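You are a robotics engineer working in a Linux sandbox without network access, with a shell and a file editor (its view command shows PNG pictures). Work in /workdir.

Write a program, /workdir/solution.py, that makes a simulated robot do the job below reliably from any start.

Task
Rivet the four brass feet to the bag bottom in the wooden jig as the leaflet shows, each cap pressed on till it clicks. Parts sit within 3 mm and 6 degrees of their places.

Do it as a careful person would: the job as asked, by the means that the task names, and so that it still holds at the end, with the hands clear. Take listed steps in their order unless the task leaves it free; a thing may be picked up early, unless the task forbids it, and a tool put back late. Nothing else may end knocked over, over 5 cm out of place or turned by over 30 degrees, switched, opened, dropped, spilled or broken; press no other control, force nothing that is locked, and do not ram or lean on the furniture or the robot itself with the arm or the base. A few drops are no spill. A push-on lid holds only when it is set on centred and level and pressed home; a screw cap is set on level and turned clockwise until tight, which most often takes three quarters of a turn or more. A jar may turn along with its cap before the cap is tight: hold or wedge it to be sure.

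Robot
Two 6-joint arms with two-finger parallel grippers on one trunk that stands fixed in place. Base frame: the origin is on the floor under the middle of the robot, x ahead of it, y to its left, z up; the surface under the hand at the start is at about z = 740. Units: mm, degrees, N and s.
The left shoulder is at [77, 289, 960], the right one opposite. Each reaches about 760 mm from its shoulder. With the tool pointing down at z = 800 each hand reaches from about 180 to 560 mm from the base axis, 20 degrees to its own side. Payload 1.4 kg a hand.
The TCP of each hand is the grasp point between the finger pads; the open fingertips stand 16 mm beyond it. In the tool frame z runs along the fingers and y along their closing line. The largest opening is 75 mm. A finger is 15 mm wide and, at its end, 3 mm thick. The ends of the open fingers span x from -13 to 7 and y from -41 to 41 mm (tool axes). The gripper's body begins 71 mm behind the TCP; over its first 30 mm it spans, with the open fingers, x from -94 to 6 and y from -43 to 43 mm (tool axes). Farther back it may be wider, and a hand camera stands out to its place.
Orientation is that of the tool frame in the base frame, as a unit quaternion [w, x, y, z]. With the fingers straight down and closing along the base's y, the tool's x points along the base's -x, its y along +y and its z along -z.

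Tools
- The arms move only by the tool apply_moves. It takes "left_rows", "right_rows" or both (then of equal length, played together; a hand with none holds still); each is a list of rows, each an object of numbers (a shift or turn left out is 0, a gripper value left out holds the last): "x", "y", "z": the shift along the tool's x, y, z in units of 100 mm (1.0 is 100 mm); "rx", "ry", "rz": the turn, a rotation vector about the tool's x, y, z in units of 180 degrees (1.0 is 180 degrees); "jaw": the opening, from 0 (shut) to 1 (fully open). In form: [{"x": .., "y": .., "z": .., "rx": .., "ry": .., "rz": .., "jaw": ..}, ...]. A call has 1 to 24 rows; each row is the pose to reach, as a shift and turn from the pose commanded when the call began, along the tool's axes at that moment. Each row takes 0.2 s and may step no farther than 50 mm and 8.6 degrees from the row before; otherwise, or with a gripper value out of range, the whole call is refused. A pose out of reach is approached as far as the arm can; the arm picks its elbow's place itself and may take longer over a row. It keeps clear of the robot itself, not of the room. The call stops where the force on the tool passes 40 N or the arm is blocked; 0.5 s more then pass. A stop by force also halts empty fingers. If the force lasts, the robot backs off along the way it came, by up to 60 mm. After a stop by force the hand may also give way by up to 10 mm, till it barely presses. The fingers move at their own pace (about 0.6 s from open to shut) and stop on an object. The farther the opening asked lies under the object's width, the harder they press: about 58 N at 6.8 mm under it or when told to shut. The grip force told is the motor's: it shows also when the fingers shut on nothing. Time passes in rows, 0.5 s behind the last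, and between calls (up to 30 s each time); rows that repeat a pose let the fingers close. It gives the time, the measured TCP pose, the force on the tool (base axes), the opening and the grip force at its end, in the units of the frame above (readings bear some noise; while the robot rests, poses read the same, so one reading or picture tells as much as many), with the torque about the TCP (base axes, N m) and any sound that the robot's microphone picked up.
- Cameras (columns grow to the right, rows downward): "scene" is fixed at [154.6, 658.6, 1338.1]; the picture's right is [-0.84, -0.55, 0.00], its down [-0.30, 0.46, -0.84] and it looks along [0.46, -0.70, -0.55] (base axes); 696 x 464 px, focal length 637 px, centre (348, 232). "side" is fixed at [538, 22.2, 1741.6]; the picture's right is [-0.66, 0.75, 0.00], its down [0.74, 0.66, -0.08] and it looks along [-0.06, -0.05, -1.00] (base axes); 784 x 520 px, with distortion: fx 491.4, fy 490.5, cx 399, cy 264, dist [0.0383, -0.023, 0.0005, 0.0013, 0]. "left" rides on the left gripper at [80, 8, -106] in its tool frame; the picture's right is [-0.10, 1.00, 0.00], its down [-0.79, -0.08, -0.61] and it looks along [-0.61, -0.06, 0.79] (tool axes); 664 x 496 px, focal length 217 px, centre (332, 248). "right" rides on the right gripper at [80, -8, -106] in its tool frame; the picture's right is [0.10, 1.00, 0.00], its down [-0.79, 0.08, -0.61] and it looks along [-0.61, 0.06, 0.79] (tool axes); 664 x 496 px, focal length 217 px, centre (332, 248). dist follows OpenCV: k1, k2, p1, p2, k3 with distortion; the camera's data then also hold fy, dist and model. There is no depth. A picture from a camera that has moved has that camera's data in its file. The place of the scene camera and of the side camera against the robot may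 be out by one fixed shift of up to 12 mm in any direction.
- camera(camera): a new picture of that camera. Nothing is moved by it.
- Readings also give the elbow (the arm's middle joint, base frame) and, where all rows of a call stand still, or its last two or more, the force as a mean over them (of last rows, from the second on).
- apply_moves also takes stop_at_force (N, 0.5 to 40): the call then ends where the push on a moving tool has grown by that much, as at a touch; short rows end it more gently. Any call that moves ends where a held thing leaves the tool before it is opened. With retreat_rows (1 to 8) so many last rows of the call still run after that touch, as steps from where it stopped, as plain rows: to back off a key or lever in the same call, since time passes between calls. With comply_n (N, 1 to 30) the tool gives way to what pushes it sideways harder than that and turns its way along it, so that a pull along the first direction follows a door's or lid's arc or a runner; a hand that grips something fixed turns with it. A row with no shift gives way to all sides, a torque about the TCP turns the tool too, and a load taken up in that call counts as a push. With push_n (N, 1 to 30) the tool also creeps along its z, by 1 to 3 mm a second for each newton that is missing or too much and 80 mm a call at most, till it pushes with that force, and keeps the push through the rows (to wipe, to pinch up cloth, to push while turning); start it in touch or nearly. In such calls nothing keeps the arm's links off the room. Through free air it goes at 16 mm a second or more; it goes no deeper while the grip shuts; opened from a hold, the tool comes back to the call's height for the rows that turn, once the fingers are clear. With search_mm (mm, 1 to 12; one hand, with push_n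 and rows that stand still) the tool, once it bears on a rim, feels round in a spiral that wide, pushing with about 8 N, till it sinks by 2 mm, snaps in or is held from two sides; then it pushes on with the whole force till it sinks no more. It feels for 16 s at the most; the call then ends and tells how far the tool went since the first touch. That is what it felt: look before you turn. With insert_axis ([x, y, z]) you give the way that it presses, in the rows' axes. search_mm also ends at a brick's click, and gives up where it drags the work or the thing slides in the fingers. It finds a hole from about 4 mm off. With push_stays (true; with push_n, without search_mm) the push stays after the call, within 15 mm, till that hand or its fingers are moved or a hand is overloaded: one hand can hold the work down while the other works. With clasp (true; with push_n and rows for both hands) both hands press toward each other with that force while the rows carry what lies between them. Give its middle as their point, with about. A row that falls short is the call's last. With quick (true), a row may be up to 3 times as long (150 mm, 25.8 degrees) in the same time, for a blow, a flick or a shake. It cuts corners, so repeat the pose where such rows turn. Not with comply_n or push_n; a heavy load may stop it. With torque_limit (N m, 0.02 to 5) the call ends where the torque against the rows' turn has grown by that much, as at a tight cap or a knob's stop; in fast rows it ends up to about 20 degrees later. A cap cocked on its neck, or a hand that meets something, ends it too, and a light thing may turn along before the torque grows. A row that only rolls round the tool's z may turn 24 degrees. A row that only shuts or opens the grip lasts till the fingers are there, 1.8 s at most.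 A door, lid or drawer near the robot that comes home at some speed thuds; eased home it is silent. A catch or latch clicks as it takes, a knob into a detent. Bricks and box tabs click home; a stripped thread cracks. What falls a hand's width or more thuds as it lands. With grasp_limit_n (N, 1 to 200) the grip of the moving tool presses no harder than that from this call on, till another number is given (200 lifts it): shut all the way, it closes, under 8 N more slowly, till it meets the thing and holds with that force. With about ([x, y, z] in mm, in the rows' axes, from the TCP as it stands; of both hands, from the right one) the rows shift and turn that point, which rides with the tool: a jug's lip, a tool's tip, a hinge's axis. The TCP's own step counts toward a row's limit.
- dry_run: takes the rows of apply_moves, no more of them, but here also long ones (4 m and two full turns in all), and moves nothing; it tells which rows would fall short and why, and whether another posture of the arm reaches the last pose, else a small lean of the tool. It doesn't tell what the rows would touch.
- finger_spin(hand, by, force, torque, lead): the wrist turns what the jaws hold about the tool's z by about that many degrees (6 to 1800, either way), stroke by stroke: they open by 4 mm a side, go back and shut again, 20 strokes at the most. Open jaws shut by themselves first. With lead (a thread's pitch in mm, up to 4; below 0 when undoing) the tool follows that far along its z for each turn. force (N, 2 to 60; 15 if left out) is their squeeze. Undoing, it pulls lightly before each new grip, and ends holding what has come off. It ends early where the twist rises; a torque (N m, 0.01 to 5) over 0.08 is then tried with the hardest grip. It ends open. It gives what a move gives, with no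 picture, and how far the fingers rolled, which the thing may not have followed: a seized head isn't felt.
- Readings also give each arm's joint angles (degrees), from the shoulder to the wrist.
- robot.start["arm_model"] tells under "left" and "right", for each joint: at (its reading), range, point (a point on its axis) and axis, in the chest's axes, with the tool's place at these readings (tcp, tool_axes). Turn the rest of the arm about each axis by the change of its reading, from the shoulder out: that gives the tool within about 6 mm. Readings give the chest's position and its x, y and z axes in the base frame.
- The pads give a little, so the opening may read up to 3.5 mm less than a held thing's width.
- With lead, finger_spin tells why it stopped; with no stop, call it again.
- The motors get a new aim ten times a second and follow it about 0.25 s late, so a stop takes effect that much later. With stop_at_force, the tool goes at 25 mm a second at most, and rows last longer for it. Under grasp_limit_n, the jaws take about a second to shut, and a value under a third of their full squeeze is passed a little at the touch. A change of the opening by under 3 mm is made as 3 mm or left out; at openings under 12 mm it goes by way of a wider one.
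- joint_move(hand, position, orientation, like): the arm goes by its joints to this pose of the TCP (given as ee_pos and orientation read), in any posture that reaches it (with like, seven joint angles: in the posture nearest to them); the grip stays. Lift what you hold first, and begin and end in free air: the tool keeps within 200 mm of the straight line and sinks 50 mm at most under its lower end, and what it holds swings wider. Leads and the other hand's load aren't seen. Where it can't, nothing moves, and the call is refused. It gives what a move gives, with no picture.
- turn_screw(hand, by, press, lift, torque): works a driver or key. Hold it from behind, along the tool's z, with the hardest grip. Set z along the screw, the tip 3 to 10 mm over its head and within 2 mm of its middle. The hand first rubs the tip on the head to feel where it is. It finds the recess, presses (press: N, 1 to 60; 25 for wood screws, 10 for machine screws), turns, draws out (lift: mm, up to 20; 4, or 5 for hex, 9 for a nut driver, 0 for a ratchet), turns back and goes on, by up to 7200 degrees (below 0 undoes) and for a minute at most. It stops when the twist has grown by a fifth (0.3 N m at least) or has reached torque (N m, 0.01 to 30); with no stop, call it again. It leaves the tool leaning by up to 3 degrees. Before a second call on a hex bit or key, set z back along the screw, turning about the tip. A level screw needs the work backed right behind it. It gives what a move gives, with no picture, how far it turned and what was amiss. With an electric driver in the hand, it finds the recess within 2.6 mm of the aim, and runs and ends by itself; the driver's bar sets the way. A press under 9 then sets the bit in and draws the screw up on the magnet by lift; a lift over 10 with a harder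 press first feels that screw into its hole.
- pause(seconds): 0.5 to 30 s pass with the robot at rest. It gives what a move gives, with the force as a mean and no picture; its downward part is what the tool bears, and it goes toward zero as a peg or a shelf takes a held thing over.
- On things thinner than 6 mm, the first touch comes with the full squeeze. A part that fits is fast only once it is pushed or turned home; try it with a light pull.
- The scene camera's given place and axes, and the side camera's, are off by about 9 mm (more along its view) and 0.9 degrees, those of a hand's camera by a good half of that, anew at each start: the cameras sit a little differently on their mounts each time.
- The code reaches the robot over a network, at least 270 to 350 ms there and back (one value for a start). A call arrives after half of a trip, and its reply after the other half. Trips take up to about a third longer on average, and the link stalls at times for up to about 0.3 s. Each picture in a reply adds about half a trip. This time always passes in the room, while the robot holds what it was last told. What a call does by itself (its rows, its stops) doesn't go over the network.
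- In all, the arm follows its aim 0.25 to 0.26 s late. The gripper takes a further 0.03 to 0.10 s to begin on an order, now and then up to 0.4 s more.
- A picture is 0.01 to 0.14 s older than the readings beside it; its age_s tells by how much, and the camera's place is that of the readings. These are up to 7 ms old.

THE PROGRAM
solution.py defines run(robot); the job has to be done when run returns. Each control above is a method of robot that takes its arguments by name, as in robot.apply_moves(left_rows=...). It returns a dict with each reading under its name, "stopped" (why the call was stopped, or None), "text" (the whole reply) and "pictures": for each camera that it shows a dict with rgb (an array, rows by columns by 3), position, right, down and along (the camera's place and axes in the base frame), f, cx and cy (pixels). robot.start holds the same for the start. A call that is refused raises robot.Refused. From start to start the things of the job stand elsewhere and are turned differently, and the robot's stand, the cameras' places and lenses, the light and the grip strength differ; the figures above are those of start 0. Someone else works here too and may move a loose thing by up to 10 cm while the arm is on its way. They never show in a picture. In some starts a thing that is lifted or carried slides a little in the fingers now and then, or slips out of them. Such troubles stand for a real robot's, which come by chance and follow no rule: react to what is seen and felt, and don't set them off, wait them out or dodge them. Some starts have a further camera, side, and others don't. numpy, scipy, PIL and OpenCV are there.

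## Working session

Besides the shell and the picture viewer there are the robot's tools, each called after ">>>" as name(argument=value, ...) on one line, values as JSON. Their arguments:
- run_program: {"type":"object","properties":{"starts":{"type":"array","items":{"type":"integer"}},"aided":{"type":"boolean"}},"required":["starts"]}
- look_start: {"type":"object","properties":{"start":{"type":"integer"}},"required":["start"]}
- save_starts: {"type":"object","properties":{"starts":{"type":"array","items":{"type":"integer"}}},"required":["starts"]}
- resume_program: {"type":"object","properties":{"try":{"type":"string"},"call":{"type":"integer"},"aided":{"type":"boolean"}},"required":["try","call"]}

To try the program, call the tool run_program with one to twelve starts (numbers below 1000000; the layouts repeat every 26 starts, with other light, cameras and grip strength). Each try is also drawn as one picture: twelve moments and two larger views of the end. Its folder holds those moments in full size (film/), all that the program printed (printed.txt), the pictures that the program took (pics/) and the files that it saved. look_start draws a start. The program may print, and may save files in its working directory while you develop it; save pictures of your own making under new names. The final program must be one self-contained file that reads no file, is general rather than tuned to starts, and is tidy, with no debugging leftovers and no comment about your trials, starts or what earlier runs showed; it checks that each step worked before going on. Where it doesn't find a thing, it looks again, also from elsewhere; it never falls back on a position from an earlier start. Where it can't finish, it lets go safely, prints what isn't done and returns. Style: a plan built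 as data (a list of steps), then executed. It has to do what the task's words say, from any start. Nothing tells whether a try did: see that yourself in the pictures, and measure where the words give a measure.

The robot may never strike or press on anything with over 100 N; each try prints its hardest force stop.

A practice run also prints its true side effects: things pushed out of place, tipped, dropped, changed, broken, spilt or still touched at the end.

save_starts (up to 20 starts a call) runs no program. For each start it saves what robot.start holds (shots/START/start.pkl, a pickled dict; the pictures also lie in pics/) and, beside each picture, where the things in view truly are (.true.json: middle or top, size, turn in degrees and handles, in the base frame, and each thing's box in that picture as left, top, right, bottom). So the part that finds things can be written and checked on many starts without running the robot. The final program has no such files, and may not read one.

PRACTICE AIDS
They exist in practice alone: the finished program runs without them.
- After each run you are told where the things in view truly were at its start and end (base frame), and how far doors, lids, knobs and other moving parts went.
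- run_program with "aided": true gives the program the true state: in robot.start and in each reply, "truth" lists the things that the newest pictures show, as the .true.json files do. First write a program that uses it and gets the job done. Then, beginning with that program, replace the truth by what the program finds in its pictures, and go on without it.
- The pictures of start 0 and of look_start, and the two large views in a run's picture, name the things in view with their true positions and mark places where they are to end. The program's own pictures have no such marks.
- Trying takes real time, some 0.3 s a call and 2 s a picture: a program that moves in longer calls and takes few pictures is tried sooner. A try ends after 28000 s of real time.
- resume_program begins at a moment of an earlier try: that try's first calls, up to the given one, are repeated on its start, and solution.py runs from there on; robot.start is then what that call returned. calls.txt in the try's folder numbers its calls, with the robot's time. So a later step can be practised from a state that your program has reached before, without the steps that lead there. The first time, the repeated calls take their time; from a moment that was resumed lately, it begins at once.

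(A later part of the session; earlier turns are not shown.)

```bash
cd /workdir; cat src/bench.py src/kin.py
```

```text
REST_Z = TABLE_Z + 14.0
PERCH = Pose((9.0, 0.0, Foot.seat_height + Foot.height))
CELL = 2.0
MAP = np.stack(np.meshgrid(np.arange(210.0, 830.0, CELL), np.arange(-540.0, 540.0, CELL), [TABLE_Z + 7.0], indexing="ij"), axis=-1)[:, :, 0]


def lying(shift, turn=1e-3):
    """The spread of the pose of a thing that lies flat at a known height."""
    return shift, shift, 1e-3, 1e-3, 1e-3, turn


def find_flat(views, thing, near, others, reach, turn):
    """Looks for a long flat thing within reach and turn of a pose; gives its pose, the share of edges met and their number."""
    poses = [near.moved(turn=UP * angle) for angle in np.arange(-turn, turn + 0.1, 4.0)]
    rough, _ = best_pose(views, thing, poses, grid(reach, 3.0), 2.0)
    return fit_thing(views, thing, rough, others, lying(5.0, 4.0), (6, 4, 3, 2))


def from_above(view, things=(), height=0.0):
    """The view's colours on the map of the table, or so far above it, and where it shows the map well."""
    uv = view.project(MAP + UP * height)
    sight = view.pose.p - MAP
    distance = np.linalg.norm(sight, axis=2)
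    seen = view.sees(uv) & (sight[..., 2] > 0.45 * distance) & (distance < 520.0)
    covered = view.outline_mask([thing.pose(slab.corners()) for thing in things for slab in thing.slabs], 3)
    return view.sample(uv), seen & (view.sample(uv, covered) == 0)


def by_colour(views, plate):
    """Roughly where a plate lies, however it is turned: the place that has the most of its colour."""
    layers = [from_above(view, height=14.0) for view in views]
    share = sum(plate.has_colour(colours) * seen for colours, seen in layers) / (sum(seen for _, seen in layers) + 0.5)
    finds = []
    for yaw in range(-180, 0, 4):
        gaps = plate.distance(MAP[:131, :131] - MAP[65, 65] + UP, flat_pose(0.0, 0.0, 0.0, yaw))
        scores = cv2.filter2D(share, -1, (gaps < 0.0) - 0.5 * ((gaps > 6.0) & (gaps < 20.0)), borderType=cv2.BORDER_CONSTANT)
        finds.append((scores.max(), flat_pose(*MAP.reshape(-1, 3)[scores.argmax()] + 14.0 * UP, yaw)))
    return max(finds, key=lambda find: find[0])[1]


def patches(mask, least_area):
    """The map points of each large patch of a mask."""
    mask = cv2.morphologyEx(mask.astype(np.uint8), cv2.MORPH_OPEN, np.ones((3, 3), np.uint8))
    mask = cv2.morphologyEx(cv2.morphologyEx(mask, cv2.MORPH_CLOSE, np.ones((7, 7), np.uint8)), cv2.MORPH_OPEN, np.ones((11, 11), np.uint8))
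    count, labels, stats, _ = cv2.connectedComponentsWithStats(mask)
    return [MAP[labels == k] for k in range(1, count) if stats[k, cv2.CC_STAT_AREA] * CELL ** 2 > least_area]


def leaflet_behind(points):
    """A standing sheet that leans back from the near edge of a white patch."""
    ys = np.unique(points[:, 1])
    xs = np.array([points[points[:, 1] == y, 0].min() for y in ys])
    half = len(ys) // 2
    slope = np.clip(np.median((xs[half:2 * half] - xs[:half]) / (ys[half:2 * half] - ys[:half])), -0.2, 0.2)
    x0 = np.median(xs - slope * ys)
    along = ys[xs - slope * ys - x0 < 12.0]
    y = (along.min() + along.max()) / 2
    R = rot(UP, -math.degrees(math.atan(slope))) @ rot([0, 1, 0], 25.0)
    return Thing(Pose((x0 + slope * y, y, TABLE_Z + 3.0), R), (Slab(40.0, np.ptp(along) + 10.0, 1.0, 0.0, 300.0, x=20.0),))


def block_at(points):
    """A low wooden block over a patch, with room for whatever stands on it."""
    (x, y), (length, width), angle = cv2.minAreaRect(points[:, :2].astype(np.float32))
    inner = Slab(max(length - 46.0, 10.0), max(width - 46.0, 10.0), 4.0, 0.0, 42.0)
    return Thing(flat_pose(x, y, TABLE_Z, angle), (Slab(length, width, 4.0, 0.0, 13.0), inner))


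def odd_spots(views, things):
    """Places where something small stands out from the bare table, the plainest first, each with how brassy it is."""
    odd, brass, count = np.zeros((3,) + MAP.shape[:2], np.float32)
    for view in views:
        colours, seen = from_above(view, things)
        weight = seen.astype(np.float32)
        filler = cv2.blur(colours * weight[..., None], (31, 31)) / (cv2.blur(weight, (31, 31))[..., None] + 1e-3)
        colours = np.where(seen[..., None], colours, filler)
        table = cv2.medianBlur(np.clip(colours, 0, 255).astype(np.uint8), 13).astype(np.float32)
        weight *= (np.ptp(table, axis=2) < 25.0) & (np.abs(table.mean(axis=2) - GREY) < 55.0)
        odd += weight * np.minimum(np.abs(colours - table).max(axis=2), 40.0)
        brass += weight * (colours[..., 1] - colours[..., 2]) / (colours.sum(axis=2) + 30.0)
        count += weight
    odd, brass = (cv2.GaussianBlur(total / np.maximum(count, 1.0), (0, 0), 2.5) for total in (odd, brass))
    peaks = (odd == cv2.dilate(odd, np.ones((11, 11), np.uint8))) & (odd > 6.0)
    return [(MAP[peaks][k], brass[peaks][k], odd[peaks][k]) for k in np.argsort(-odd[peaks])[:20]]


def best_views(views, point, things, most):
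    """The views that show a point from nearest and steepest."""
    around = point + ring(12.0, 6)[0]
    views = [view for view in views if view.sees(view.project(around)).all() and unhidden(around, view.pose.p, things).sum() > 3]
    return sorted(views, key=lambda view: np.sum((view.pose.p - point) ** 2) / (view.pose.p[2] - TABLE_Z))[:most]


class Bench:
    """What is known of the things on the table, in a frame tied to the jig."""

    def __init__(self):
        self.jig = self.panel = self.stiffener = self.rest = None
        self.feet, self.caps, self.leaflets, self.blocks, self.blanks = [], [], [], [], []

    @property
    def things(self):
        return [thing for thing in (self.jig, self.panel, self.stiffener, self.rest) if thing] + self.feet + self.caps + self.leaflets + self.blocks

    def parts(self, kind):
        return self.feet if kind is Foot else self.caps

    def find_jig(self, view, near):
        """Places the jig where this view has it, which fixes the frame."""
        jig = Jig(flat_pose(near[0], near[1], TABLE_Z + Jig.height, -90.0))
        fits = []
        for place in [jig.pose.moved((0.0, y, 0.0)) for y in (0.0, 150.0, -150.0)]:
            jig.pose = find_flat([view], jig, place, [], 130.0, 8.0)[0]
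            fits.append((*self.fit_camera(view, np.diag([10.0, 10.0, 10.0, 3.0, 3.0, 3.0]) ** 2, jig)[2:], jig.pose))
        share, _, jig.pose = max(fits, key=lambda fit: fit[0] * min(fit[1], 200))
        self.jig = jig if share > 0.8 else None

    def fit_camera(self, view, covariance, jig):
        """The shift and turn of the camera that lay the jig's edges on the picture's; their covariance, the share met and their number."""
        base, count = view.pose, [0]

        def sights(x):
            view.pose = base.moved(x[:3], x[3:])
            edges = visible_edges(view, jig, self.things).placed(jig.pose)
            count[0] = len(edges)
            return [(view, edges, lambda y: view.project(edges.points, base.moved(y[:3], y[3:])))]

        sight = jig.pose.p - base.p
        axes = np.linalg.svd(sight[None])[2]
        seeming_shift = axes @ np.hstack([-np.eye(3), -np.cross(np.eye(3), sight).T * math.pi / 180])
        spread = seeming_shift @ covariance @ seeming_shift.T
        doubt = math.sqrt(np.linalg.eigvalsh(spread).max())
        fits = [(*fit_edges(sights, covariance, (4, 3, 2, 2) if doubt < 3.0 else (5, 4, 4, 3, 3, 2, 2, 2)), count[0])]
        for depth in (0.0, 1.2, -1.2, 2.4, -2.4):
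            if max(fit[2] for fit in fits) > 0.93 or doubt < 3.0 or (depth and spread[0, 0] < 25.0):
                break
            view.pose, along = base, depth * math.sqrt(spread[0, 0]) * axes[0]
            shifts = along + grid(3.5 * doubt, max(1.0, doubt / 8), axes[1:])
            shift = shifts[shift_scores(view, jig, jig.pose, shifts, 2.0 if doubt > 4.0 else 0.8).argmax()]
            start = covariance @ seeming_shift.T @ np.linalg.solve(spread, axes @ shift)
            fits.append((*fit_edges(sights, covariance, (8, 6, 6, 4, 4, 3, 3, 2, 2, 2), start), count[0]))
        view.pose = base
        return max(fits, key=lambda fit: fit[2])

    def sight_jig(self, view, doubt):
        """The camera's pose and its covariance from the jig in the picture alone, or None; doubt bounds the search."""
        x, covariance, share, count = self.fit_camera(view, doubt, self.jig)
        if share < 0.8 or count < 40:
            return None
        alone = np.linalg.inv(np.linalg.inv(covariance) - 0.97 * np.linalg.inv(doubt))
        return view.pose.moved(*np.split(alone @ np.linalg.solve(covariance, x), 2)), alone

    def anchor(self, arm, view):
        """Lets the arm's calibration learn from the jig where the view shows it, and sets the view's camera accordingly."""
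        view.pose, doubt = arm.calibration.expect(*view.posture)
        sighting = self.sight_jig(view, 3.0 * doubt)
        view.anchored = sighting is not None
        if view.anchored:
            arm.calibration.learn(*view.posture, *sighting)
            view.pose = arm.calibration.eye(*view.posture)

    def calibrate(self, arm, views):
        """Goes over an arm's views together, so that no early misfit stays."""
        for _ in range(2):
            for view in views:
                view.pose = arm.calibration.eye(*view.posture)
            sightings = [self.sight_jig(view, np.diag([5.0, 5.0, 5.0, 1.0, 1.0, 1.0]) ** 2) for view in views]
            arm.calibration.forget()
            for view, sighting in zip(views, sightings):
                if sighting:
                    arm.calibration.learn(*view.posture, *sighting)
        for view in views:
            view.pose = arm.calibration.eye(*view.posture)

    def look(self, arm, anchored=True):
        view = arm.photograph()
        if self.jig and anchored:
            self.anchor(arm, view)
        if arm.load:
            arm.load.pose = arm.tool @ arm.grip
        return view

    def find_plates(self, views):
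        """Finds the panel, the stiffener behind it and the rest that they lie on."""
        near = self.jig.pose.moved((100.0, 0.0, REST_Z - self.jig.pose.p[2]))
        plates = []
        for kind, reach, turn in ((Panel, 160.0, 12.0), (Stiffener, 40.0, 4.0)):
            plate = kind(near)
            for _ in range(2):
                chosen = best_views(views, plate.pose.p, [], 4)
                if not chosen:
                    return
                plate.pose, share, count = find_flat(chosen, plate, plate.pose, [self.jig] + plates, reach, turn)
                reach, turn = 12.0, 4.0
            if share < 0.5:
                return
            plates.append(plate)
            near = plate.pose @ Pose((0.0, 87.0, 0.0))
        self.panel, self.stiffener = plates
        self.rest = Rest(self.panel.pose @ Pose((0.0, 45.0, 0.0)))
        self.rest.home = self.rest.pose

    def find_scenery(self, views):
        """Notes the leaflets and the wooden blocks that are not part of the job."""
        layers = [np.ma.masked_array(colours, np.repeat(~seen[..., None], 3, axis=2)) for colours, seen in map(from_above, views)]
        colours = np.ma.median(np.ma.stack(layers), axis=0).filled(0.0)
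        level, warmth = colours.mean(axis=2), (colours[..., 0] - colours[..., 2]) / (colours.sum(axis=2) + 10.0)
        behind = MAP[..., 0] > self.jig.pose.p[0] + 130.0
        table = np.ma.median(np.ma.masked_array(level, behind | (np.abs(warmth) > 0.04) | (level == 0)), axis=0).filled(GREY)
        free = np.min([thing.distance(MAP) for thing in (self.jig, self.panel, self.rest)], axis=0) > 20.0
        self.leaflets = [leaflet_behind(points) for points in patches(behind & (level > 1.33 * table) & (warmth < 0.05), 2000.0)]
        blocks = [block_at(points) for points in patches(free & (warmth > 0.05), 4000.0)]
        self.blocks = [block for block in blocks if all(sheet.pose.inv()(block.pose.p)[0] < -20.0 for sheet in self.leaflets)]

    def find_parts(self, views):
        """Adds the feet and caps that these views show standing on the table, the plainest first, up to four of each."""
        found = []
        for spot, brass, _ in odd_spots(views, self.things):
            chosen = best_views(views, spot, self.things, 4)
            for kind in (Foot, Cap)[:1 if brass > 0.04 else 2] if chosen and self.in_work_area(spot) else ():
                part = kind(flat_pose(spot[0], spot[1], TABLE_Z))
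                rough, score = best_pose(chosen, part, [part.pose], grid(14.0, 1.0))
                part.pose = fit_thing(chosen, part, rough, self.things, lying(2.0), (2, 2))[0]
                found.append((score, part))
        for score, part in sorted(found, key=lambda find: -find[0]):
            kind = self.parts(type(part))
            if score > 0.42 and len(kind) < len(HOLES) and gap_between(part.pose.p[None] + 6.0 * UP, self.things) > 5.0:
                kind.append(part)

    def ground(self, points):
        """These points set down on whatever flat top is highest there."""
        heights = [TABLE_Z * np.ones(len(points))]
        for thing in (self.jig, self.panel, self.stiffener, self.rest):
            top = thing.pose(thing.hull)[:, 2].max()
            heights.append(top * (thing.distance(points * (1.0, 1.0, 0.0) + UP * top) < 1.0))
        return np.column_stack([points[:, :2], np.max(heights, axis=0)])

    def find_stray(self, views, kind, near, least):
        """The part of a kind that the views show best, however it lies: anywhere on the table or on the work, or on anything near a point."""
        part, solids = kind(Pose()), [self.jig, self.panel, self.stiffener, self.rest]
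        known = self.caps if kind is Cap else self.feet + self.caps
        for view in views:
            view.hidden = view.hidden | view.outline_mask([other.pose(slab.corners()) for other in known for slab in other.slabs], 1)

        def doubt(pose, chosen):
            sunk = max(-2.0 - gap_between(pose(part.hull), solids[kind is Foot:]), 0.0)
            blanks = sum(np.linalg.norm(pose.p - blank) < 12.0 for blank in self.blanks)
            return 0.06 * blanks + 0.05 * sunk + 0.6 * max(0.8 - colour_share(chosen, part, pose), 0.0)

        areas = [(spot, 14.0) for spot, _, _ in odd_spots(views, self.things) if self.in_work_area(spot)]
        spots = [] if near is None else [near, *ring(48.0, 6, near)[0]]
        for spot in np.vstack([thing.pose(grid(112.0, 16.0)) for thing in solids]):
            if gap_between(self.ground(spot[None]), solids) < 10.0 and all(np.linalg.norm((spot - other)[:2]) > 36.0 for other in spots):
                spots.append(spot)
        rough = []
        for spot, reach in areas + [(spot, 30.0) for spot in spots]:
            places, chosen = self.ground(spot + grid(reach, 2.0)), best_views(views, self.ground(spot[None])[0] + 7.0 * UP, [], 4)
            if chosen:
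                poses, score = likeliest(chosen, part, part.stances(), places, 4)
                rough.append((score * (0.7 + 0.075 * len(chosen)) - doubt(poses[0], chosen), poses, chosen))
        found, tried = [], []
        for _, poses, chosen in sorted(rough, key=lambda find: -find[0]):
            if len(tried) < 4 and all(np.linalg.norm(poses[0].p - place) > 3.0 for place in tried):
                tried.append(poses[0].p)
                found += [(score - doubt(pose, chosen), pose) for score, pose in self.fit_stray(chosen, part, poses)]
        score, part.pose = max(found, key=lambda find: find[0], default=(0.0, None))
        return part if score > least else None

    def fit_stray(self, views, part, poses):
        """Scores and poses of a part near these rough ones; next to other things it may lie at any angle."""
        starts = [(best_pose(views, part, [pose], grid(2.0, 0.7))[0], lying(2.0, 8.0), 0.0) for pose in poses]
        if gap_between(poses[0](part.hull), self.things) < 6.0:
            starts += [(pose, (2.0, 2.0, 2.0, 8.0, 8.0, 8.0), 0.06) for pose in likeliest(views, part, part.tumbles(poses[0]), cube(7.0, 1.4), 8)[0]]
        for start, spread, handicap in starts:
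            pose, _, count = fit_thing(views, part, start, self.things, spread, (3, 2, 2))
            yield sum(evidence(view, part, self.things, pose) for view in views) / max(count, 100) - handicap, pose

    def find_again(self, views, thing):
        """Looks for the rest round its last place, or for a plate anywhere, flat at any height or aslant; tells whether it is found."""
        def merit(fit):
            sunk = gap_between(fit[0](thing.hull), [self.jig, self.rest][:1 if thing is self.rest else 2]) < -4.0
            return 0.0 if sunk else (fit[1] - 0.4) * fit[2]

        def level_fits(near, heights, reach, turn):
            return [find_flat(views, thing, flat_pose(*near.p[:2], z, near.yaw), self.things, reach, turn) for z in heights]

        fits = level_fits(thing.pose, [REST_Z] if thing is self.rest else [REST_Z, REST_Z + 18.0], 110.0, 36.0)
        if thing is not self.rest:
            heights = [TABLE_Z, REST_Z, *(self.jig.pose.p[2] + np.array([thing.seat_height, 16.0, PERCH.p[2]]))]
            for near in (max(fits, key=merit)[0], by_colour(views, thing)):
                fits.append(max(level_fits(near, heights, 27.0, 8.0), key=merit))
                if fits[-1][1] < 0.9:
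                    fits.append(self.fit_aslant(views, thing, fits[-1][0]))
        pose, share, _ = best = max(fits, key=merit)
        if share > 0.6 and merit(best) > 30.0:
            thing.pose = pose
        return thing.pose is pose

    def fit_aslant(self, views, plate, near):
        slants = [near @ Pose(R=from_rotvec((roll, pitch, yaw))) for roll in range(-50, 51, 10) for pitch in range(-12, 13, 4) for yaw in (-3, 0, 3)]
        rough = likeliest(views, plate, slants, cube(15.0, 3.0), 3, 2.0)[0]
        pose, share, count = max((fit_thing(views, plate, pose, self.things, np.full(6, 5.0), (6, 4, 3, 2, 2)) for pose in rough), key=lambda fit: fit[1])
        return pose, share - 0.03, count

    def in_work_area(self, point):
        """Whether a point is before the leaflets, clear of the other kit and on the jig's side of it."""
        middle = self.jig.pose.p[1]
        behind = [x > 0.0 and abs(y) < sheet.slabs[0].half[1] + 20.0 for sheet in self.leaflets for x, y, _ in [sheet.pose.inv()(point)]]
        beyond = [block.distance(point) < 10.0 or (point[1] - middle) / (block.pose.p[1] - middle) > 1.0 for block in self.blocks]
        return not any(behind + beyond)
import math
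from collections import namedtuple

import cv2
import numpy as np
from scipy import ndimage
from scipy.spatial.transform import Rotation

UP = np.array([0.0, 0.0, 1.0])
SIDE = {"left": 1.0, "right": -1.0}
SHOULDER_Z, SHOULDER_OUT, UPPER_ARM, FOREARM, FOREARM_BEND, WRIST = 960.0, 20.0, 264.0, 252.23, 13.76, 74.0
WRIST_TO_TCP = np.array([44.0, 0.0, 166.3])
JOINT_LOW = np.array([-148.0, -88.0, 2.0, -88.0, 2.0, -118.0])
JOINT_HIGH = np.array([173.0, 118.0, 175.0, 88.0, 178.0, 118.0])


def unit(v):
    v = np.asarray(v, float)
    return v / np.linalg.norm(v)


def from_rotvec(v):
    return cv2.Rodrigues(np.radians(np.asarray(v, float)))[0]


def rotvec(R):
    return np.degrees(Rotation.from_matrix(R).as_rotvec())


def rot(axis, degrees):
    return from_rotvec(unit(axis) * degrees)


def heading(degrees):
    return np.array([math.cos(math.radians(degrees)), math.sin(math.radians(degrees)), 0.0])


def arm_base(hand):
    return np.array([60.0, 300.0 * SIDE[hand], SHOULDER_Z])


def arm_points(hand, q):
    """Shoulder, elbow, the two wrist points, the TCP and the tool's axes at joint angles q."""
    s = SIDE[hand]
    out = heading(-s * q[0])
    across = np.array([-out[1], out[0], 0.0])

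    def link(angle):
        return math.sin(math.radians(angle)) * out + math.cos(math.radians(angle)) * UP

    shoulder = arm_base(hand) + SHOULDER_OUT * out
    elbow = shoulder + UPPER_ARM * link(q[1])
    wrist = elbow + FOREARM * link(q[1] + q[2] - FOREARM_BEND)
    along, swing = link(q[1] + q[2] + q[3]), link(q[1] + q[2] + q[3] - 90.0)
    R = rot(s * swing, q[4] - 90.0) @ np.column_stack([-swing, across, along]) @ rot(UP, -s * q[5])
    knuckle = wrist + WRIST * along
    return shoulder, elbow, wrist, knuckle, knuckle + R @ WRIST_TO_TCP, R


def forward(hand, q):
    return arm_points(hand, q)[4:]


def inverse(hand, p, R):
    """Joint angles for a TCP pose (elbow up), or None where it is out of reach."""
    s = SIDE[hand]
    v = p - R @ WRIST_TO_TCP - arm_base(hand)
    azimuth = math.degrees(math.atan2(v[1], v[0]))
    out = heading(azimuth)
    across = np.array([-out[1], out[0], 0.0])
    z = R[:, 2]
    pitch = math.atan2(z @ out, z[2]) % (2 * math.pi)
    r = v @ out - SHOULDER_OUT - WRIST * math.sin(pitch)
    h = v[2] - WRIST * math.cos(pitch)
    c = (r * r + h * h - UPPER_ARM ** 2 - FOREARM ** 2) / (2 * UPPER_ARM * FOREARM)
    if abs(c) > 1:
        return None
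    bend = math.acos(c)
    q1 = math.degrees(math.atan2(r, h) - math.atan2(FOREARM * math.sin(bend), UPPER_ARM + FOREARM * c))
    q2 = math.degrees(bend) + FOREARM_BEND
    q4 = 90.0 + s * math.degrees(math.asin(np.clip(z @ across, -1, 1)))
    swing = -math.cos(pitch) * out + math.sin(pitch) * UP
    q5 = -s * math.degrees(math.atan2(swing @ R[:, 1], -swing @ R[:, 0]))
    return np.array([-s * azimuth, q1, q2, math.degrees(pitch) - q1 - q2, q4, q5])


def tool_axes(yaw, lean=0.0, roll=0.0):
    """Tool looking along the heading yaw, its tip leant ahead by lean and to the left by roll."""
    return rot(UP, yaw) @ rot([1, 0, 0], roll) @ rot([0, 1, 0], -lean) @ np.diag([-1.0, 1.0, -1.0])
```

```bash
cd /workdir; cat src/holds.py src/hands.py
```

```text
Hold = namedtuple("Hold", "cost arm grip pose")
TIP_CORNERS = np.array([(FINGER_FRONT, 0.0, FINGER_TIP), (FINGER_BACK[0], 0.0, FINGER_TIP)])
PAD_MIDDLE = np.array([1.0, 0.0, 14.0])
NARROW = 7.0


def pinch(height, R, along=0.0):
    """The grip on a thing whose upright axis runs between the pads, the fingertips' ends at a height on it."""
    p = np.array([along, 0.0, 0.0]) - R @ PAD_MIDDLE
    p[2] = height - (TIP_CORNERS @ R.T)[:, 2].min()
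    return Pose(p, R).inv()


def tilt_left(grip):
    """The tilt at which a part is set down from a grip: so small that it rights itself, or else on its side."""
    lean = math.degrees(math.atan2(grip.R[2, 0], -grip.R[2, 2]))
    left = lean - np.clip(lean, -25.0, 40.0)
    return left if abs(left) < 31.0 else float(np.clip(math.copysign(90.0, lean), lean - 45.0, lean + 35.0))


def grips(thing):
    """The ways to hold a thing, as its pose in the tool frame, each with how awkward it is."""
    if isinstance(thing, Part) and not thing.upright:
        ways = [Pose(PAD_MIDDLE - UP) @ Pose(UP * thing.waist, tool_axes(0.0, lean)).inv() for lean in range(-125, 146, 5)]
        ends = Pose(PAD_MIDDLE - 3.0 * UP, rot([1, 0, 0], 90.0) @ rot(UP, 90.0)) @ Pose(-UP * thing.height / 2)
        return [((tilt_left(grip) / 15.0) ** 2, grip) for grip in ways] + [(39.0, ends)]
    if isinstance(thing, Part):
        return [((lean / 20.0) ** 2, pinch(thing.pinch_height, tool_axes(0.0, lean))) for lean in range(0, 51, 5)]
    if isinstance(thing, Rest):
        return [((lean / 25.0) ** 2 + 0.1 * (depth + 10.0) + abs(along + 45.0) / 50.0, pinch(depth, tool_axes(90.0, lean)) @ Pose((rail, -along, 0.0)))
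                for lean in range(0, 46, 5) for rail in (-45.0, 45.0)
                for along, depth in ((-62.0, -10.0), (-45.0, -10.0), (-28.0, -10.0), (-3.0, -6.0), (0.0, -6.0), (3.0, -6.0))]
    end = thing.slabs[0].half[0] - 18.0
    return [(((lean + 10.0) / 25.0) ** 2 + min((roll / 4.0) ** 2, abs(roll) / 1.5) + 2.5 * math.sqrt(abs(along) / 40.0) + 1.5 * (4.5 - depth),
             pinch(thing.height - depth - thing.width / 2 * abs(math.sin(math.radians(roll))), tool_axes(0.0, lean, roll), along))
            for lean in range(-35, 31, 5) for roll in range(-12, 13, 3) for along in (-end, -20.0, 0.0, 20.0, end) for depth in (4.5, thing.height - 0.8)]


def face_grips(plate):
    """The ways to pinch a plate by its faces at a long edge, the fingers a little steeper than it lies."""
    return [((lean / 25.0) ** 2 + ((slant - 8.0) / 8.0) ** 2 + abs(along) / 30.0 + (10.0 - depth) / 2.0 + raised / 3.0,
             Pose(FINGER_TIP * UP) @ Pose((along, side * (depth - plate.width / 2), plate.height / 2 + raised), tool_axes(0.0, lean, side * (90.0 - slant))).inv())
            for side in (1.0, -1.0) for lean in range(-30, 31, 10) for slant in (0.0, 8.0, 16.0, 24.0)
            for along in (-30.0, 0.0, 30.0) for depth in (10.0, 7.0) for raised in (0.0, 3.0)]


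def upward(tool):
    """The steepest way up that keeps to the planes of the pads."""
    return unit(UP - tool.R[2, 1] * tool.R[:, 1])


def strain(q):
    """How awkward a posture is: a wrist far from straight or an elbow near to it."""
    return ((q[4] - 90.0) / 50.0) ** 2 + (q[5] / 110.0) ** 2 + (q[3] / 85.0) ** 4 + (max(55.0 - q[2], 0.0) / 15.0) ** 2


def room(tool, opening, things):
    """How much room the gripper has to spare; it needs more the farther from the fingertips."""
    points = gripper_points(opening)
    need, points = 0.04 * np.linalg.norm(points[:, ::2] - PAD_MIDDLE[::2], axis=1), tool(points)
    return min((points[:, 2] - need).min() - TABLE_Z, gap_between(points, things, need + 1.0, 12.0))


def best_turn(arm, thing, pose, grip, opening, things, lift=0.0, spare=6.0, in_place=False):
    """Of the thing's turns, the best pose to hold it in, with its cost (infinite where there is none).

    A part that is yet to be set down turns about the upright, anything else about its own axis."""
    things = [other for other in things if other is not thing]
    axis = pose.R[:, 2] if in_place or isinstance(thing, Plate) else UP
    options = []
    for turn in thing.turns:
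        turned = pose.moved(turn=axis * turn)
        q = arm.joints(turned @ grip.inv(), spare)
        if q is not None:
            options.append((strain(q), turned))
    best = (math.inf, None)
    for cost, turned in sorted(options, key=lambda option: option[0]):
        if cost >= best[0]:
            break
        tool = turned @ grip.inv()
        if arm.joints(tool.moved(upward(tool) * (30.0 + thing.height))) is not None and room(tool.moved(UP * lift), opening, things) > 0.0:
            crowding = 1.0 / (0.3 + max(room(tool.moved(UP * (lift + 5.0)), opening + 4.0, things), 0.0) / 2.0)
            eye = tool(arm.calibration.mount.p)
            hidden = 1.0 - unhidden(turned(thing.hull[::7]) + UP * 2.0, eye, things).mean()
            best = min(best, (cost + crowding + 3.0 * hidden, turned), key=lambda option: option[0])
    return best


def best_hold(arms, thing, seat, things, most=math.inf, fall=4.0, ways=grips):
    """The best way to take a thing to a seat in one go, with the thing's pose as the grip takes it; it has no arm where there is none.

    A plate may be let go so far above its seat as fall says."""
    best = Hold(most, None, None, None)
    lift = 0.0 if isinstance(thing, Part) else fall
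    for awkward, grip in sorted(ways(thing), key=lambda option: option[0]):
        jaws = thing.jaws(grip)
        for arm in arms:
            if awkward < best.cost:
                cost, turned = best_turn(arm, thing, thing.pose, grip, jaws.approach, things, in_place=True)
                if turned is None and isinstance(thing, Part):
                    cost, turned = best_turn(arm, thing, thing.pose, grip, jaws.width + NARROW, things, 1.0, in_place=True)
                    cost += 3.0
                if seat and awkward + cost < best.cost:
                    cost += best_turn(arm, thing, seat, thing.squeezed(grip), jaws.release, things, lift)[0]
                if awkward + cost < best.cost:
                    best = Hold(awkward + cost, arm, grip, turned)
    return best


def best_press(arms, cap, things):
    """The best way to stand the front edge of the shut fingertips on a cap."""
    grips = [((lean / 20.0) ** 2, Pose(TIP_CORNERS[0]) @ Pose((-1.0, 0.0, cap.height), tool_axes(0.0, lean)).inv()) for lean in range(10, 41, 5)]
    options = [(awkward, arm, grip, *best_turn(arm, cap, cap.pose, grip, 0.0, things)) for awkward, grip in grips for arm in arms]
    return min((Hold(awkward + cost, pose and arm, grip, pose) for awkward, arm, grip, cost, pose in options), key=lambda hold: hold.cost)


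class Slides:
    """The ways along which the rest can be slid with its load, on a grid of shifts and turns from its home."""
    GRID = np.stack(np.meshgrid(np.arange(-160.0, 31.0, 10.0), np.arange(-240.0, 241.0, 10.0), np.arange(-60.0, 61.0, 6.0), indexing="ij"), axis=-1)
    WEIGHTS = np.array([1.0, 1.0, 2.5])
    MOVES = np.indices((3, 3, 3)).transpose(1, 2, 3, 0) - 1
    STEPS = np.linalg.norm(MOVES * (GRID[1, 1, 1] - GRID[0, 0, 0]) * WEIGHTS, axis=3)

    def __init__(self, rest, things):
        self.rest, self.load = rest, [thing for thing in things if rest.carries(thing)]
        self.fixed = [thing for thing in things if thing is not rest and thing not in self.load]
        gaps = self.gaps(rest.hull[::2], self.fixed)
        for plate in self.load:
            gaps = np.minimum(gaps, self.gaps((rest.pose.inv() @ plate.pose)(plate.hull[::2]), self.fixed))
        self.start = self.cell(rest.pose)
        toll = np.where(gaps > min(gaps[self.start] - 1.0, 6.0), 2.0 * np.maximum(16.0 - gaps, 0.0), np.inf)
        self.lengths, before = np.full(toll.shape, np.inf), None
        self.lengths[self.start] = 0.0
        while not np.array_equal(self.lengths, before):
            before = self.lengths
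            self.lengths = np.minimum(before, ndimage.grey_erosion(before, structure=-self.STEPS, mode="nearest") + toll)

    def gaps(self, points, things):
        """The least distance from these points of the rest to the things, all over the grid."""
        distances = np.min([thing.distance(MAP) for thing in things], axis=0)
        turned = [self.rest.home.moved(turn=UP * turn)(points) - MAP[0, 0] for turn in self.GRID[0, 0, :, 2]]
        return np.stack([ndimage.map_coordinates(distances, np.moveaxis(self.GRID[:, :, :1, :2] + at[:, :2], -1, 0) / CELL, order=0).min(axis=2)
                         for at in turned], axis=2)

    def cell(self, pose, among=True):
        misfit = np.linalg.norm((self.GRID - self.rest.home.offset_to(pose)[[0, 1, 5]]) * self.WEIGHTS, axis=3)
        return np.unravel_index(np.where(among, misfit, np.inf).argmin(), misfit.shape)

    def pose(self, cell):
        x, y, turn = self.GRID[cell]
        return self.rest.home.moved((x, y, 0.0), UP * turn)

    def way(self, cell):
        """The poses from the rest's own to a cell."""
        way, lengths = [], np.pad(self.lengths, 1, constant_values=np.inf)
        while cell != self.start:
            way.append(self.pose(cell))
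            around = lengths[tuple(slice(k, k + 3) for k in cell)] + np.where(self.STEPS > 0, self.STEPS, np.inf)
            cell = tuple(cell + self.MOVES.reshape(-1, 3)[around.argmin()])
        return [self.rest.pose] + way[::-1]

    def riders(self, pose):
        """The load as it lies with the rest at a pose."""
        return [type(plate)(pose @ self.rest.pose.inv() @ plate.pose) for plate in self.load]

    def best_drag(self, arms, way):
        """The best way to hold a rail all along a way."""
        best = Hold(math.inf, None, None, None)
        for awkward, grip in sorted(grips(self.rest), key=lambda option: option[0]):
            for arm in arms if awkward < best[0] else ():
                tools = [pose @ grip.inv() for pose in way[:-1:2] + way[-1:]]
                postures = [arm.joints(tool, 4.0) for tool in tools]
                if all(q is not None for q in postures) and awkward + max(map(strain, postures)) < best[0]:
                    ends = [best_turn(arm, self.rest, pose, grip, self.rest.crosswise.approach, self.fixed + self.riders(pose))[0] for pose in (way[0], way[-1])]
                    cost = awkward + max(*map(strain, postures), *ends)
                    if cost < best[0] and all(room(tool, self.rest.width, self.fixed) > 2.0 for tool in tools):
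                        best = Hold(cost, arm, grip, way[0])
        return best

    def best_for(self, arms, plate, seat, most):
        """The slide after which a plate on the rest goes best to its seat, if that costs under most: the way and the hold."""
        holds = [(awkward + best_turn(arm, plate, seat, grip, plate.crosswise.release, self.fixed, 4.0)[0], arm, grip.inv())
                 for awkward, grip in sorted(grips(plate), key=lambda option: option[0]) if awkward < 2.1 for arm in arms]
        holds = sorted((hold for hold in holds if hold[0] < 4.0), key=lambda hold: hold[0])[:14:2]
        cells = {(rows[min(k, len(rows) - 1)], y, turn) for y, turn in np.ndindex(self.lengths.shape[1:]) if y % 2 == 0
                 for rows in [np.flatnonzero(np.isfinite(self.lengths[:, y, turn]))] for k in (1, 4) if len(rows)}

        def promise(cell):
            pose = self.riders(self.pose(cell))[self.load.index(plate)].pose
            postures = [(cost, arm.joints(turned @ tool, 6.0)) for turned in (pose, pose.moved(turn=UP * 180.0)) for cost, arm, tool in holds
                        if np.linalg.norm((pose.p - arm_base(arm.hand))[:2]) < 680.0]
            return min([cost + strain(q) for cost, q in postures if q is not None], default=math.inf) + self.lengths[cell] / 120.0

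        best = (most, None)
        for _, cell in sorted((promise(cell), cell) for cell in cells)[:30:2]:
            way, bother = self.way(cell), self.lengths[cell] / 120.0
            riders = self.riders(way[-1])
            cost = bother + best_hold(arms, riders[self.load.index(plate)], seat, self.fixed + riders + [Rest(way[-1])], best[0] - bother)[0]
            if cost < best[0] - 0.5:
                drag = self.best_drag(arms, way)
                best = min(best, (cost + 0.3 * drag.cost, (way, drag)), key=lambda option: option[0])
        return best[1]
FEELERS = np.vstack([np.zeros((2, 3)), ring(1.6, 5)[0][[0, 2, 4, 1, 3]]])


def spread_in(R, shifts, turns):
    """The covariance of a pose from its spreads along and about the axes R."""
    root = np.kron(np.eye(2), R) * np.concatenate([shifts, turns])
    return root @ root.T


def refit(bench, views, thing, reach):
    """Sets a lying thing's pose by close views; tells whether they show it within reach of its place."""
    if not views:
        return False
    if isinstance(thing, Part):
        rough, _ = best_pose(views, thing, [thing.pose], grid(reach, 0.7))
        pose, share, count = fit_thing(views, thing, rough, bench.things, lying(2.0, 4.0), (3, 2, 2))
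    elif thing.tilt > 15.0:
        pose, share, count = fit_thing(views, thing, thing.pose, bench.things, np.full(6, 1.0), (3, 2, 2))
    else:
        pose, share, count = find_flat(views, thing, thing.pose, bench.things, reach, 4.0)
    if share >= 0.55 and count >= 10:
        thing.pose = pose
    return thing.pose is pose


def is_gone(bench, views, part):
    """Whether the views show a part's place without the part."""
    _, share, count = fit_thing(views, part, part.pose, bench.things, (1.0, 1.0, 1.0, 4.0, 4.0, 1e-3), (2, 2))
    return count > 60 and share < 0.45


def look_at(bench, arm, target, distance, swing=0.0, lean=15.0):
    """A list of one view of the target, or of none where the arm has no viewpoint for it."""
    pose = viewpoint(arm, np.array(target, float), distance, bench.things, swing, lean)
    if pose is None:
        return []
    travel(arm, pose, bench.things)
    return [bench.look(arm)]


def see_load(bench, arm):
    """Looks whether the held thing has slid or swung in the fingers, and measures how it sits there now."""
    thing, view = arm.load, bench.look(arm)
    axes, pads = arm.tool.R, arm.tool(PAD_MIDDLE)
    swung = [Pose(pads).moved(turn=axes[:, 1] * angle) @ Pose(-pads) @ thing.pose for angle in (0, -4, 4, -8, 8, -13, 13, -20, 20)]
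    if isinstance(thing, Part):
        options = [(evidence(view, thing, [bench.jig], pose.moved(-UP * drop)) - 0.1 * k, pose.moved(-UP * drop))
                   for k, pose in enumerate(swung) for drop in range(-3, 11)]
        score, slid = max(options, key=lambda option: option[0])
        if score > max(score for score, _ in options[1:6]) + 4.0:
            pose, share, _ = fit_thing([view], thing, slid, [], spread_in(axes, (0.5, 0.3, 1.0), (0.3, 2.0, 0.3)), (2, 2))
            thing.pose = pose if share > 0.55 else thing.pose
    else:
        spread = spread_in(axes, (2.0, 0.6, 1.0), (2.0, 2.0, 1.0))
        pose, share, _ = fit_thing([view], thing, thing.pose, bench.things, spread, (4, 3, 2, 2))
        if share < 0.65:
            rough, _ = best_pose([view], thing, swung, grid(12.0, 1.0, axes.T[::2]))
            slid, better, _ = fit_thing([view], thing, rough, bench.things, spread, (3, 2, 2))
            pose = slid if better > share + 0.15 else pose
        thing.pose = pose
    arm.grip = arm.tool.inv() @ thing.pose


def take(bench, thing, hold):
    """Looks, and closes on the thing; raises Lost where it is gone."""
    arm, jaws, thing.pose = hold.arm, thing.jaws(hold.grip), hold.pose
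    others = [other for other in bench.things if other is not thing]

    def tool(height):
        closed = thing.pose @ hold.grip.inv()
        return closed.moved(upward(closed) * height)

    arm.jaw = jaws.approach if room(tool(0.0), jaws.approach, others) > 0.0 else jaws.width + NARROW
    travel(arm, tool(30.0 + thing.height), bench.things)
    seen = refit(bench, [bench.look(arm)], thing, 12.0)
    if not seen:
        if not refit(bench, look_at(bench, arm, thing.pose.p, 200.0), thing, 12.0):
            raise Lost(thing)
        travel(arm, tool(30.0 + thing.height), bench.things)
    arm.glide(tool(14.0), 8.0)
    if seen and not refit(bench, [bench.look(arm, False)], thing, 3.0):
        arm.glide(tool(30.0 + thing.height))
        if not refit(bench, [bench.look(arm)], thing, 3.0):
            raise Lost(thing)
        arm.glide(tool(14.0), 8.0)
    arm.settle(tool(0.0), 1.3)
    if arm.miss(tool(0.0)) > 4.5:
        raise Trouble(f"the fingers do not get to the {thing.name}")
    if isinstance(thing, Plate) and room(tool(-1.5), arm.jaw, others) < 0.0:
        arm.glide(tool(-4.0), 3.0, True)
    arm.grasp(thing.squeeze)
    grip = arm.tool.inv() @ thing.pose
    grip.p[1] = hold.grip.p[1]
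    arm.load, arm.grip = thing, thing.squeezed(grip)
    arm.check_load()
    spread = spread_in(arm.tool.R, (1.5, 0.4, 0.8), (0.3, 0.3, 1.0)) if isinstance(thing, Part) else lying(2.0, 2.0)
    view = bench.look(arm)
    pose, share, _ = fit_thing([view], thing, thing.pose, bench.things, spread, (3, 2, 2))
    if share > 0.5:
        thing.pose, arm.grip = pose, arm.tool.inv() @ pose


def lift(bench, arm):
    arm.glide(arm.tool.moved(UP * 22.0), 8.0)
    see_load(bench, arm)


def let_go(arm):
    """Opens the fingers and lifts them clear."""
    opening, arm.load = arm.load.jaws(arm.grip).release, None
    arm.set_jaw(opening)
    rise(arm, 30.0, upward(arm.tool))


def put(bench, arm, seat, entry=0.0):
    """Sets the held thing down at a seat that it enters over the last entry millimetres, and keeps hold of it."""
    thing, release = arm.load, arm.load.jaws(arm.grip).release
    others = [other for other in bench.things if other is not thing]
    drop = 4 if isinstance(thing, Part) else 9 if entry else 16

    def plan():
        turned = best_turn(arm, thing, seat, arm.grip, release, others, drop, 1.0)[1]
        if turned is None:
            raise Trouble(f"the {thing.name} can't be brought to its place as it is held")
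        return turned

    def tool(height, aside=0.0):
        return seat.moved(UP * height + aside) @ arm.grip.inv()

    seat = plan()
    travel(arm, tool(entry + 20.0), bench.things)
    see_load(bench, arm)
    if arm.joints(tool(entry + 7.0)) is None:
        seat = plan()
        travel(arm, tool(entry + 20.0), bench.things)
    clicks = arm.clicks
    for misses, aside in enumerate(FEELERS):
        arm.glide(tool(entry + 7.0, aside), 5.0)
        see_load(bench, arm)
        arm.settle(tool(entry + 3.0, aside), 0.9 if entry else 3.0)
        lowest = next((h for h in range(drop) if room(tool(h), release, others) > -1.0), drop)
        arm.glide(tool(lowest - 2.5, aside), 3.0, True)
        see_load(bench, arm)
        if not entry or arm.clicks > clicks or (thing.pose.p - seat.p)[2] < max((0.4 + 0.05 * misses) * entry, lowest + 2.0):
            return seat
    raise Trouble(f"the {thing.name} does not go into its place")


def press_home(bench, hold):
    """Stands the shut fingertips on a cap and presses till it clicks."""
    arm = hold.arm
    arm.jaw, clicks = 0.0, arm.clicks

    def tool(height):
        return hold.pose.moved(UP * height) @ hold.grip.inv()

    travel(arm, tool(25.0), bench.things)
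    bench.look(arm)
    arm.settle(tool(8.0), 1.3)
    arm.glide(tool(-3.0), 3.0, True)
    if arm.clicks == clicks:
        arm.press(TIP_CORNERS[0], (14.0, 19.0, 25.0))
    rise(arm, 30.0)


def slide(bench, slides, way, hold):
    """Takes the rest by a rail and slides it along a way, with the plates that lie on it."""
    arm, rest = hold.arm, bench.rest
    take(bench, rest, hold)
    places = [rest.pose.inv() @ plate.pose for plate in slides.load]
    try:
        line = [arm.calibration.joints(pose.moved(UP * 0.5) @ arm.grip.inv()) for pose in way[1:]]
        arm.follow([q for q in line if q is not None], 8.0, True)
        arm.settle(way[-1].moved(UP * 0.5) @ arm.grip.inv(), 2.5, 2, True)
        let_go(arm)
    finally:
        rest.pose = flat_pose(*rest.pose.p[:2], REST_Z, rest.pose.yaw)
        for plate, place in zip(slides.load, places):
            plate.pose = rest.pose @ place
    views = look_at(bench, arm, rest.pose.p, 220.0, 0.0, 25.0)
    for thing in [rest] + slides.load:
        refit(bench, views, thing, 12.0)


def sits_at(thing, seat):
    """Whether a thing's pose is that of its seat, however it is turned there."""
    points = HOLES if isinstance(thing, Plate) else np.outer((0.3, 0.7), UP * thing.height)
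    misfit = np.abs(thing.pose(points)[:, None] - seat(points) - 0.8 * UP).max(axis=2).min(axis=1)
    return misfit.max() < 3.0


def inspect(bench, arm, thing):
    """Measures from two sides how a thing that was just set down lies; raises Lost where it isn't seen."""
    views = [view for swing in (30.0, -30.0) for view in look_at(bench, arm, thing.pose.p, 180.0, swing)]
    rough, _ = best_pose(views, thing, [thing.pose.moved(UP * rise) for rise in np.arange(0.0, thing.entry + 1.0, 1.5)], grid(5.0, 1.0))
    spread = (2.0, 2.0, 2.0, 3.0, 3.0, 1e-3 if isinstance(thing, Part) else 2.0)
    thing.pose, share, _ = max((fit_thing(views, thing, pose, bench.things, spread, (3, 2, 2)) for pose in (thing.pose, rough)), key=lambda fit: fit[1])
    if share < 0.55:
        raise Lost(thing)
```

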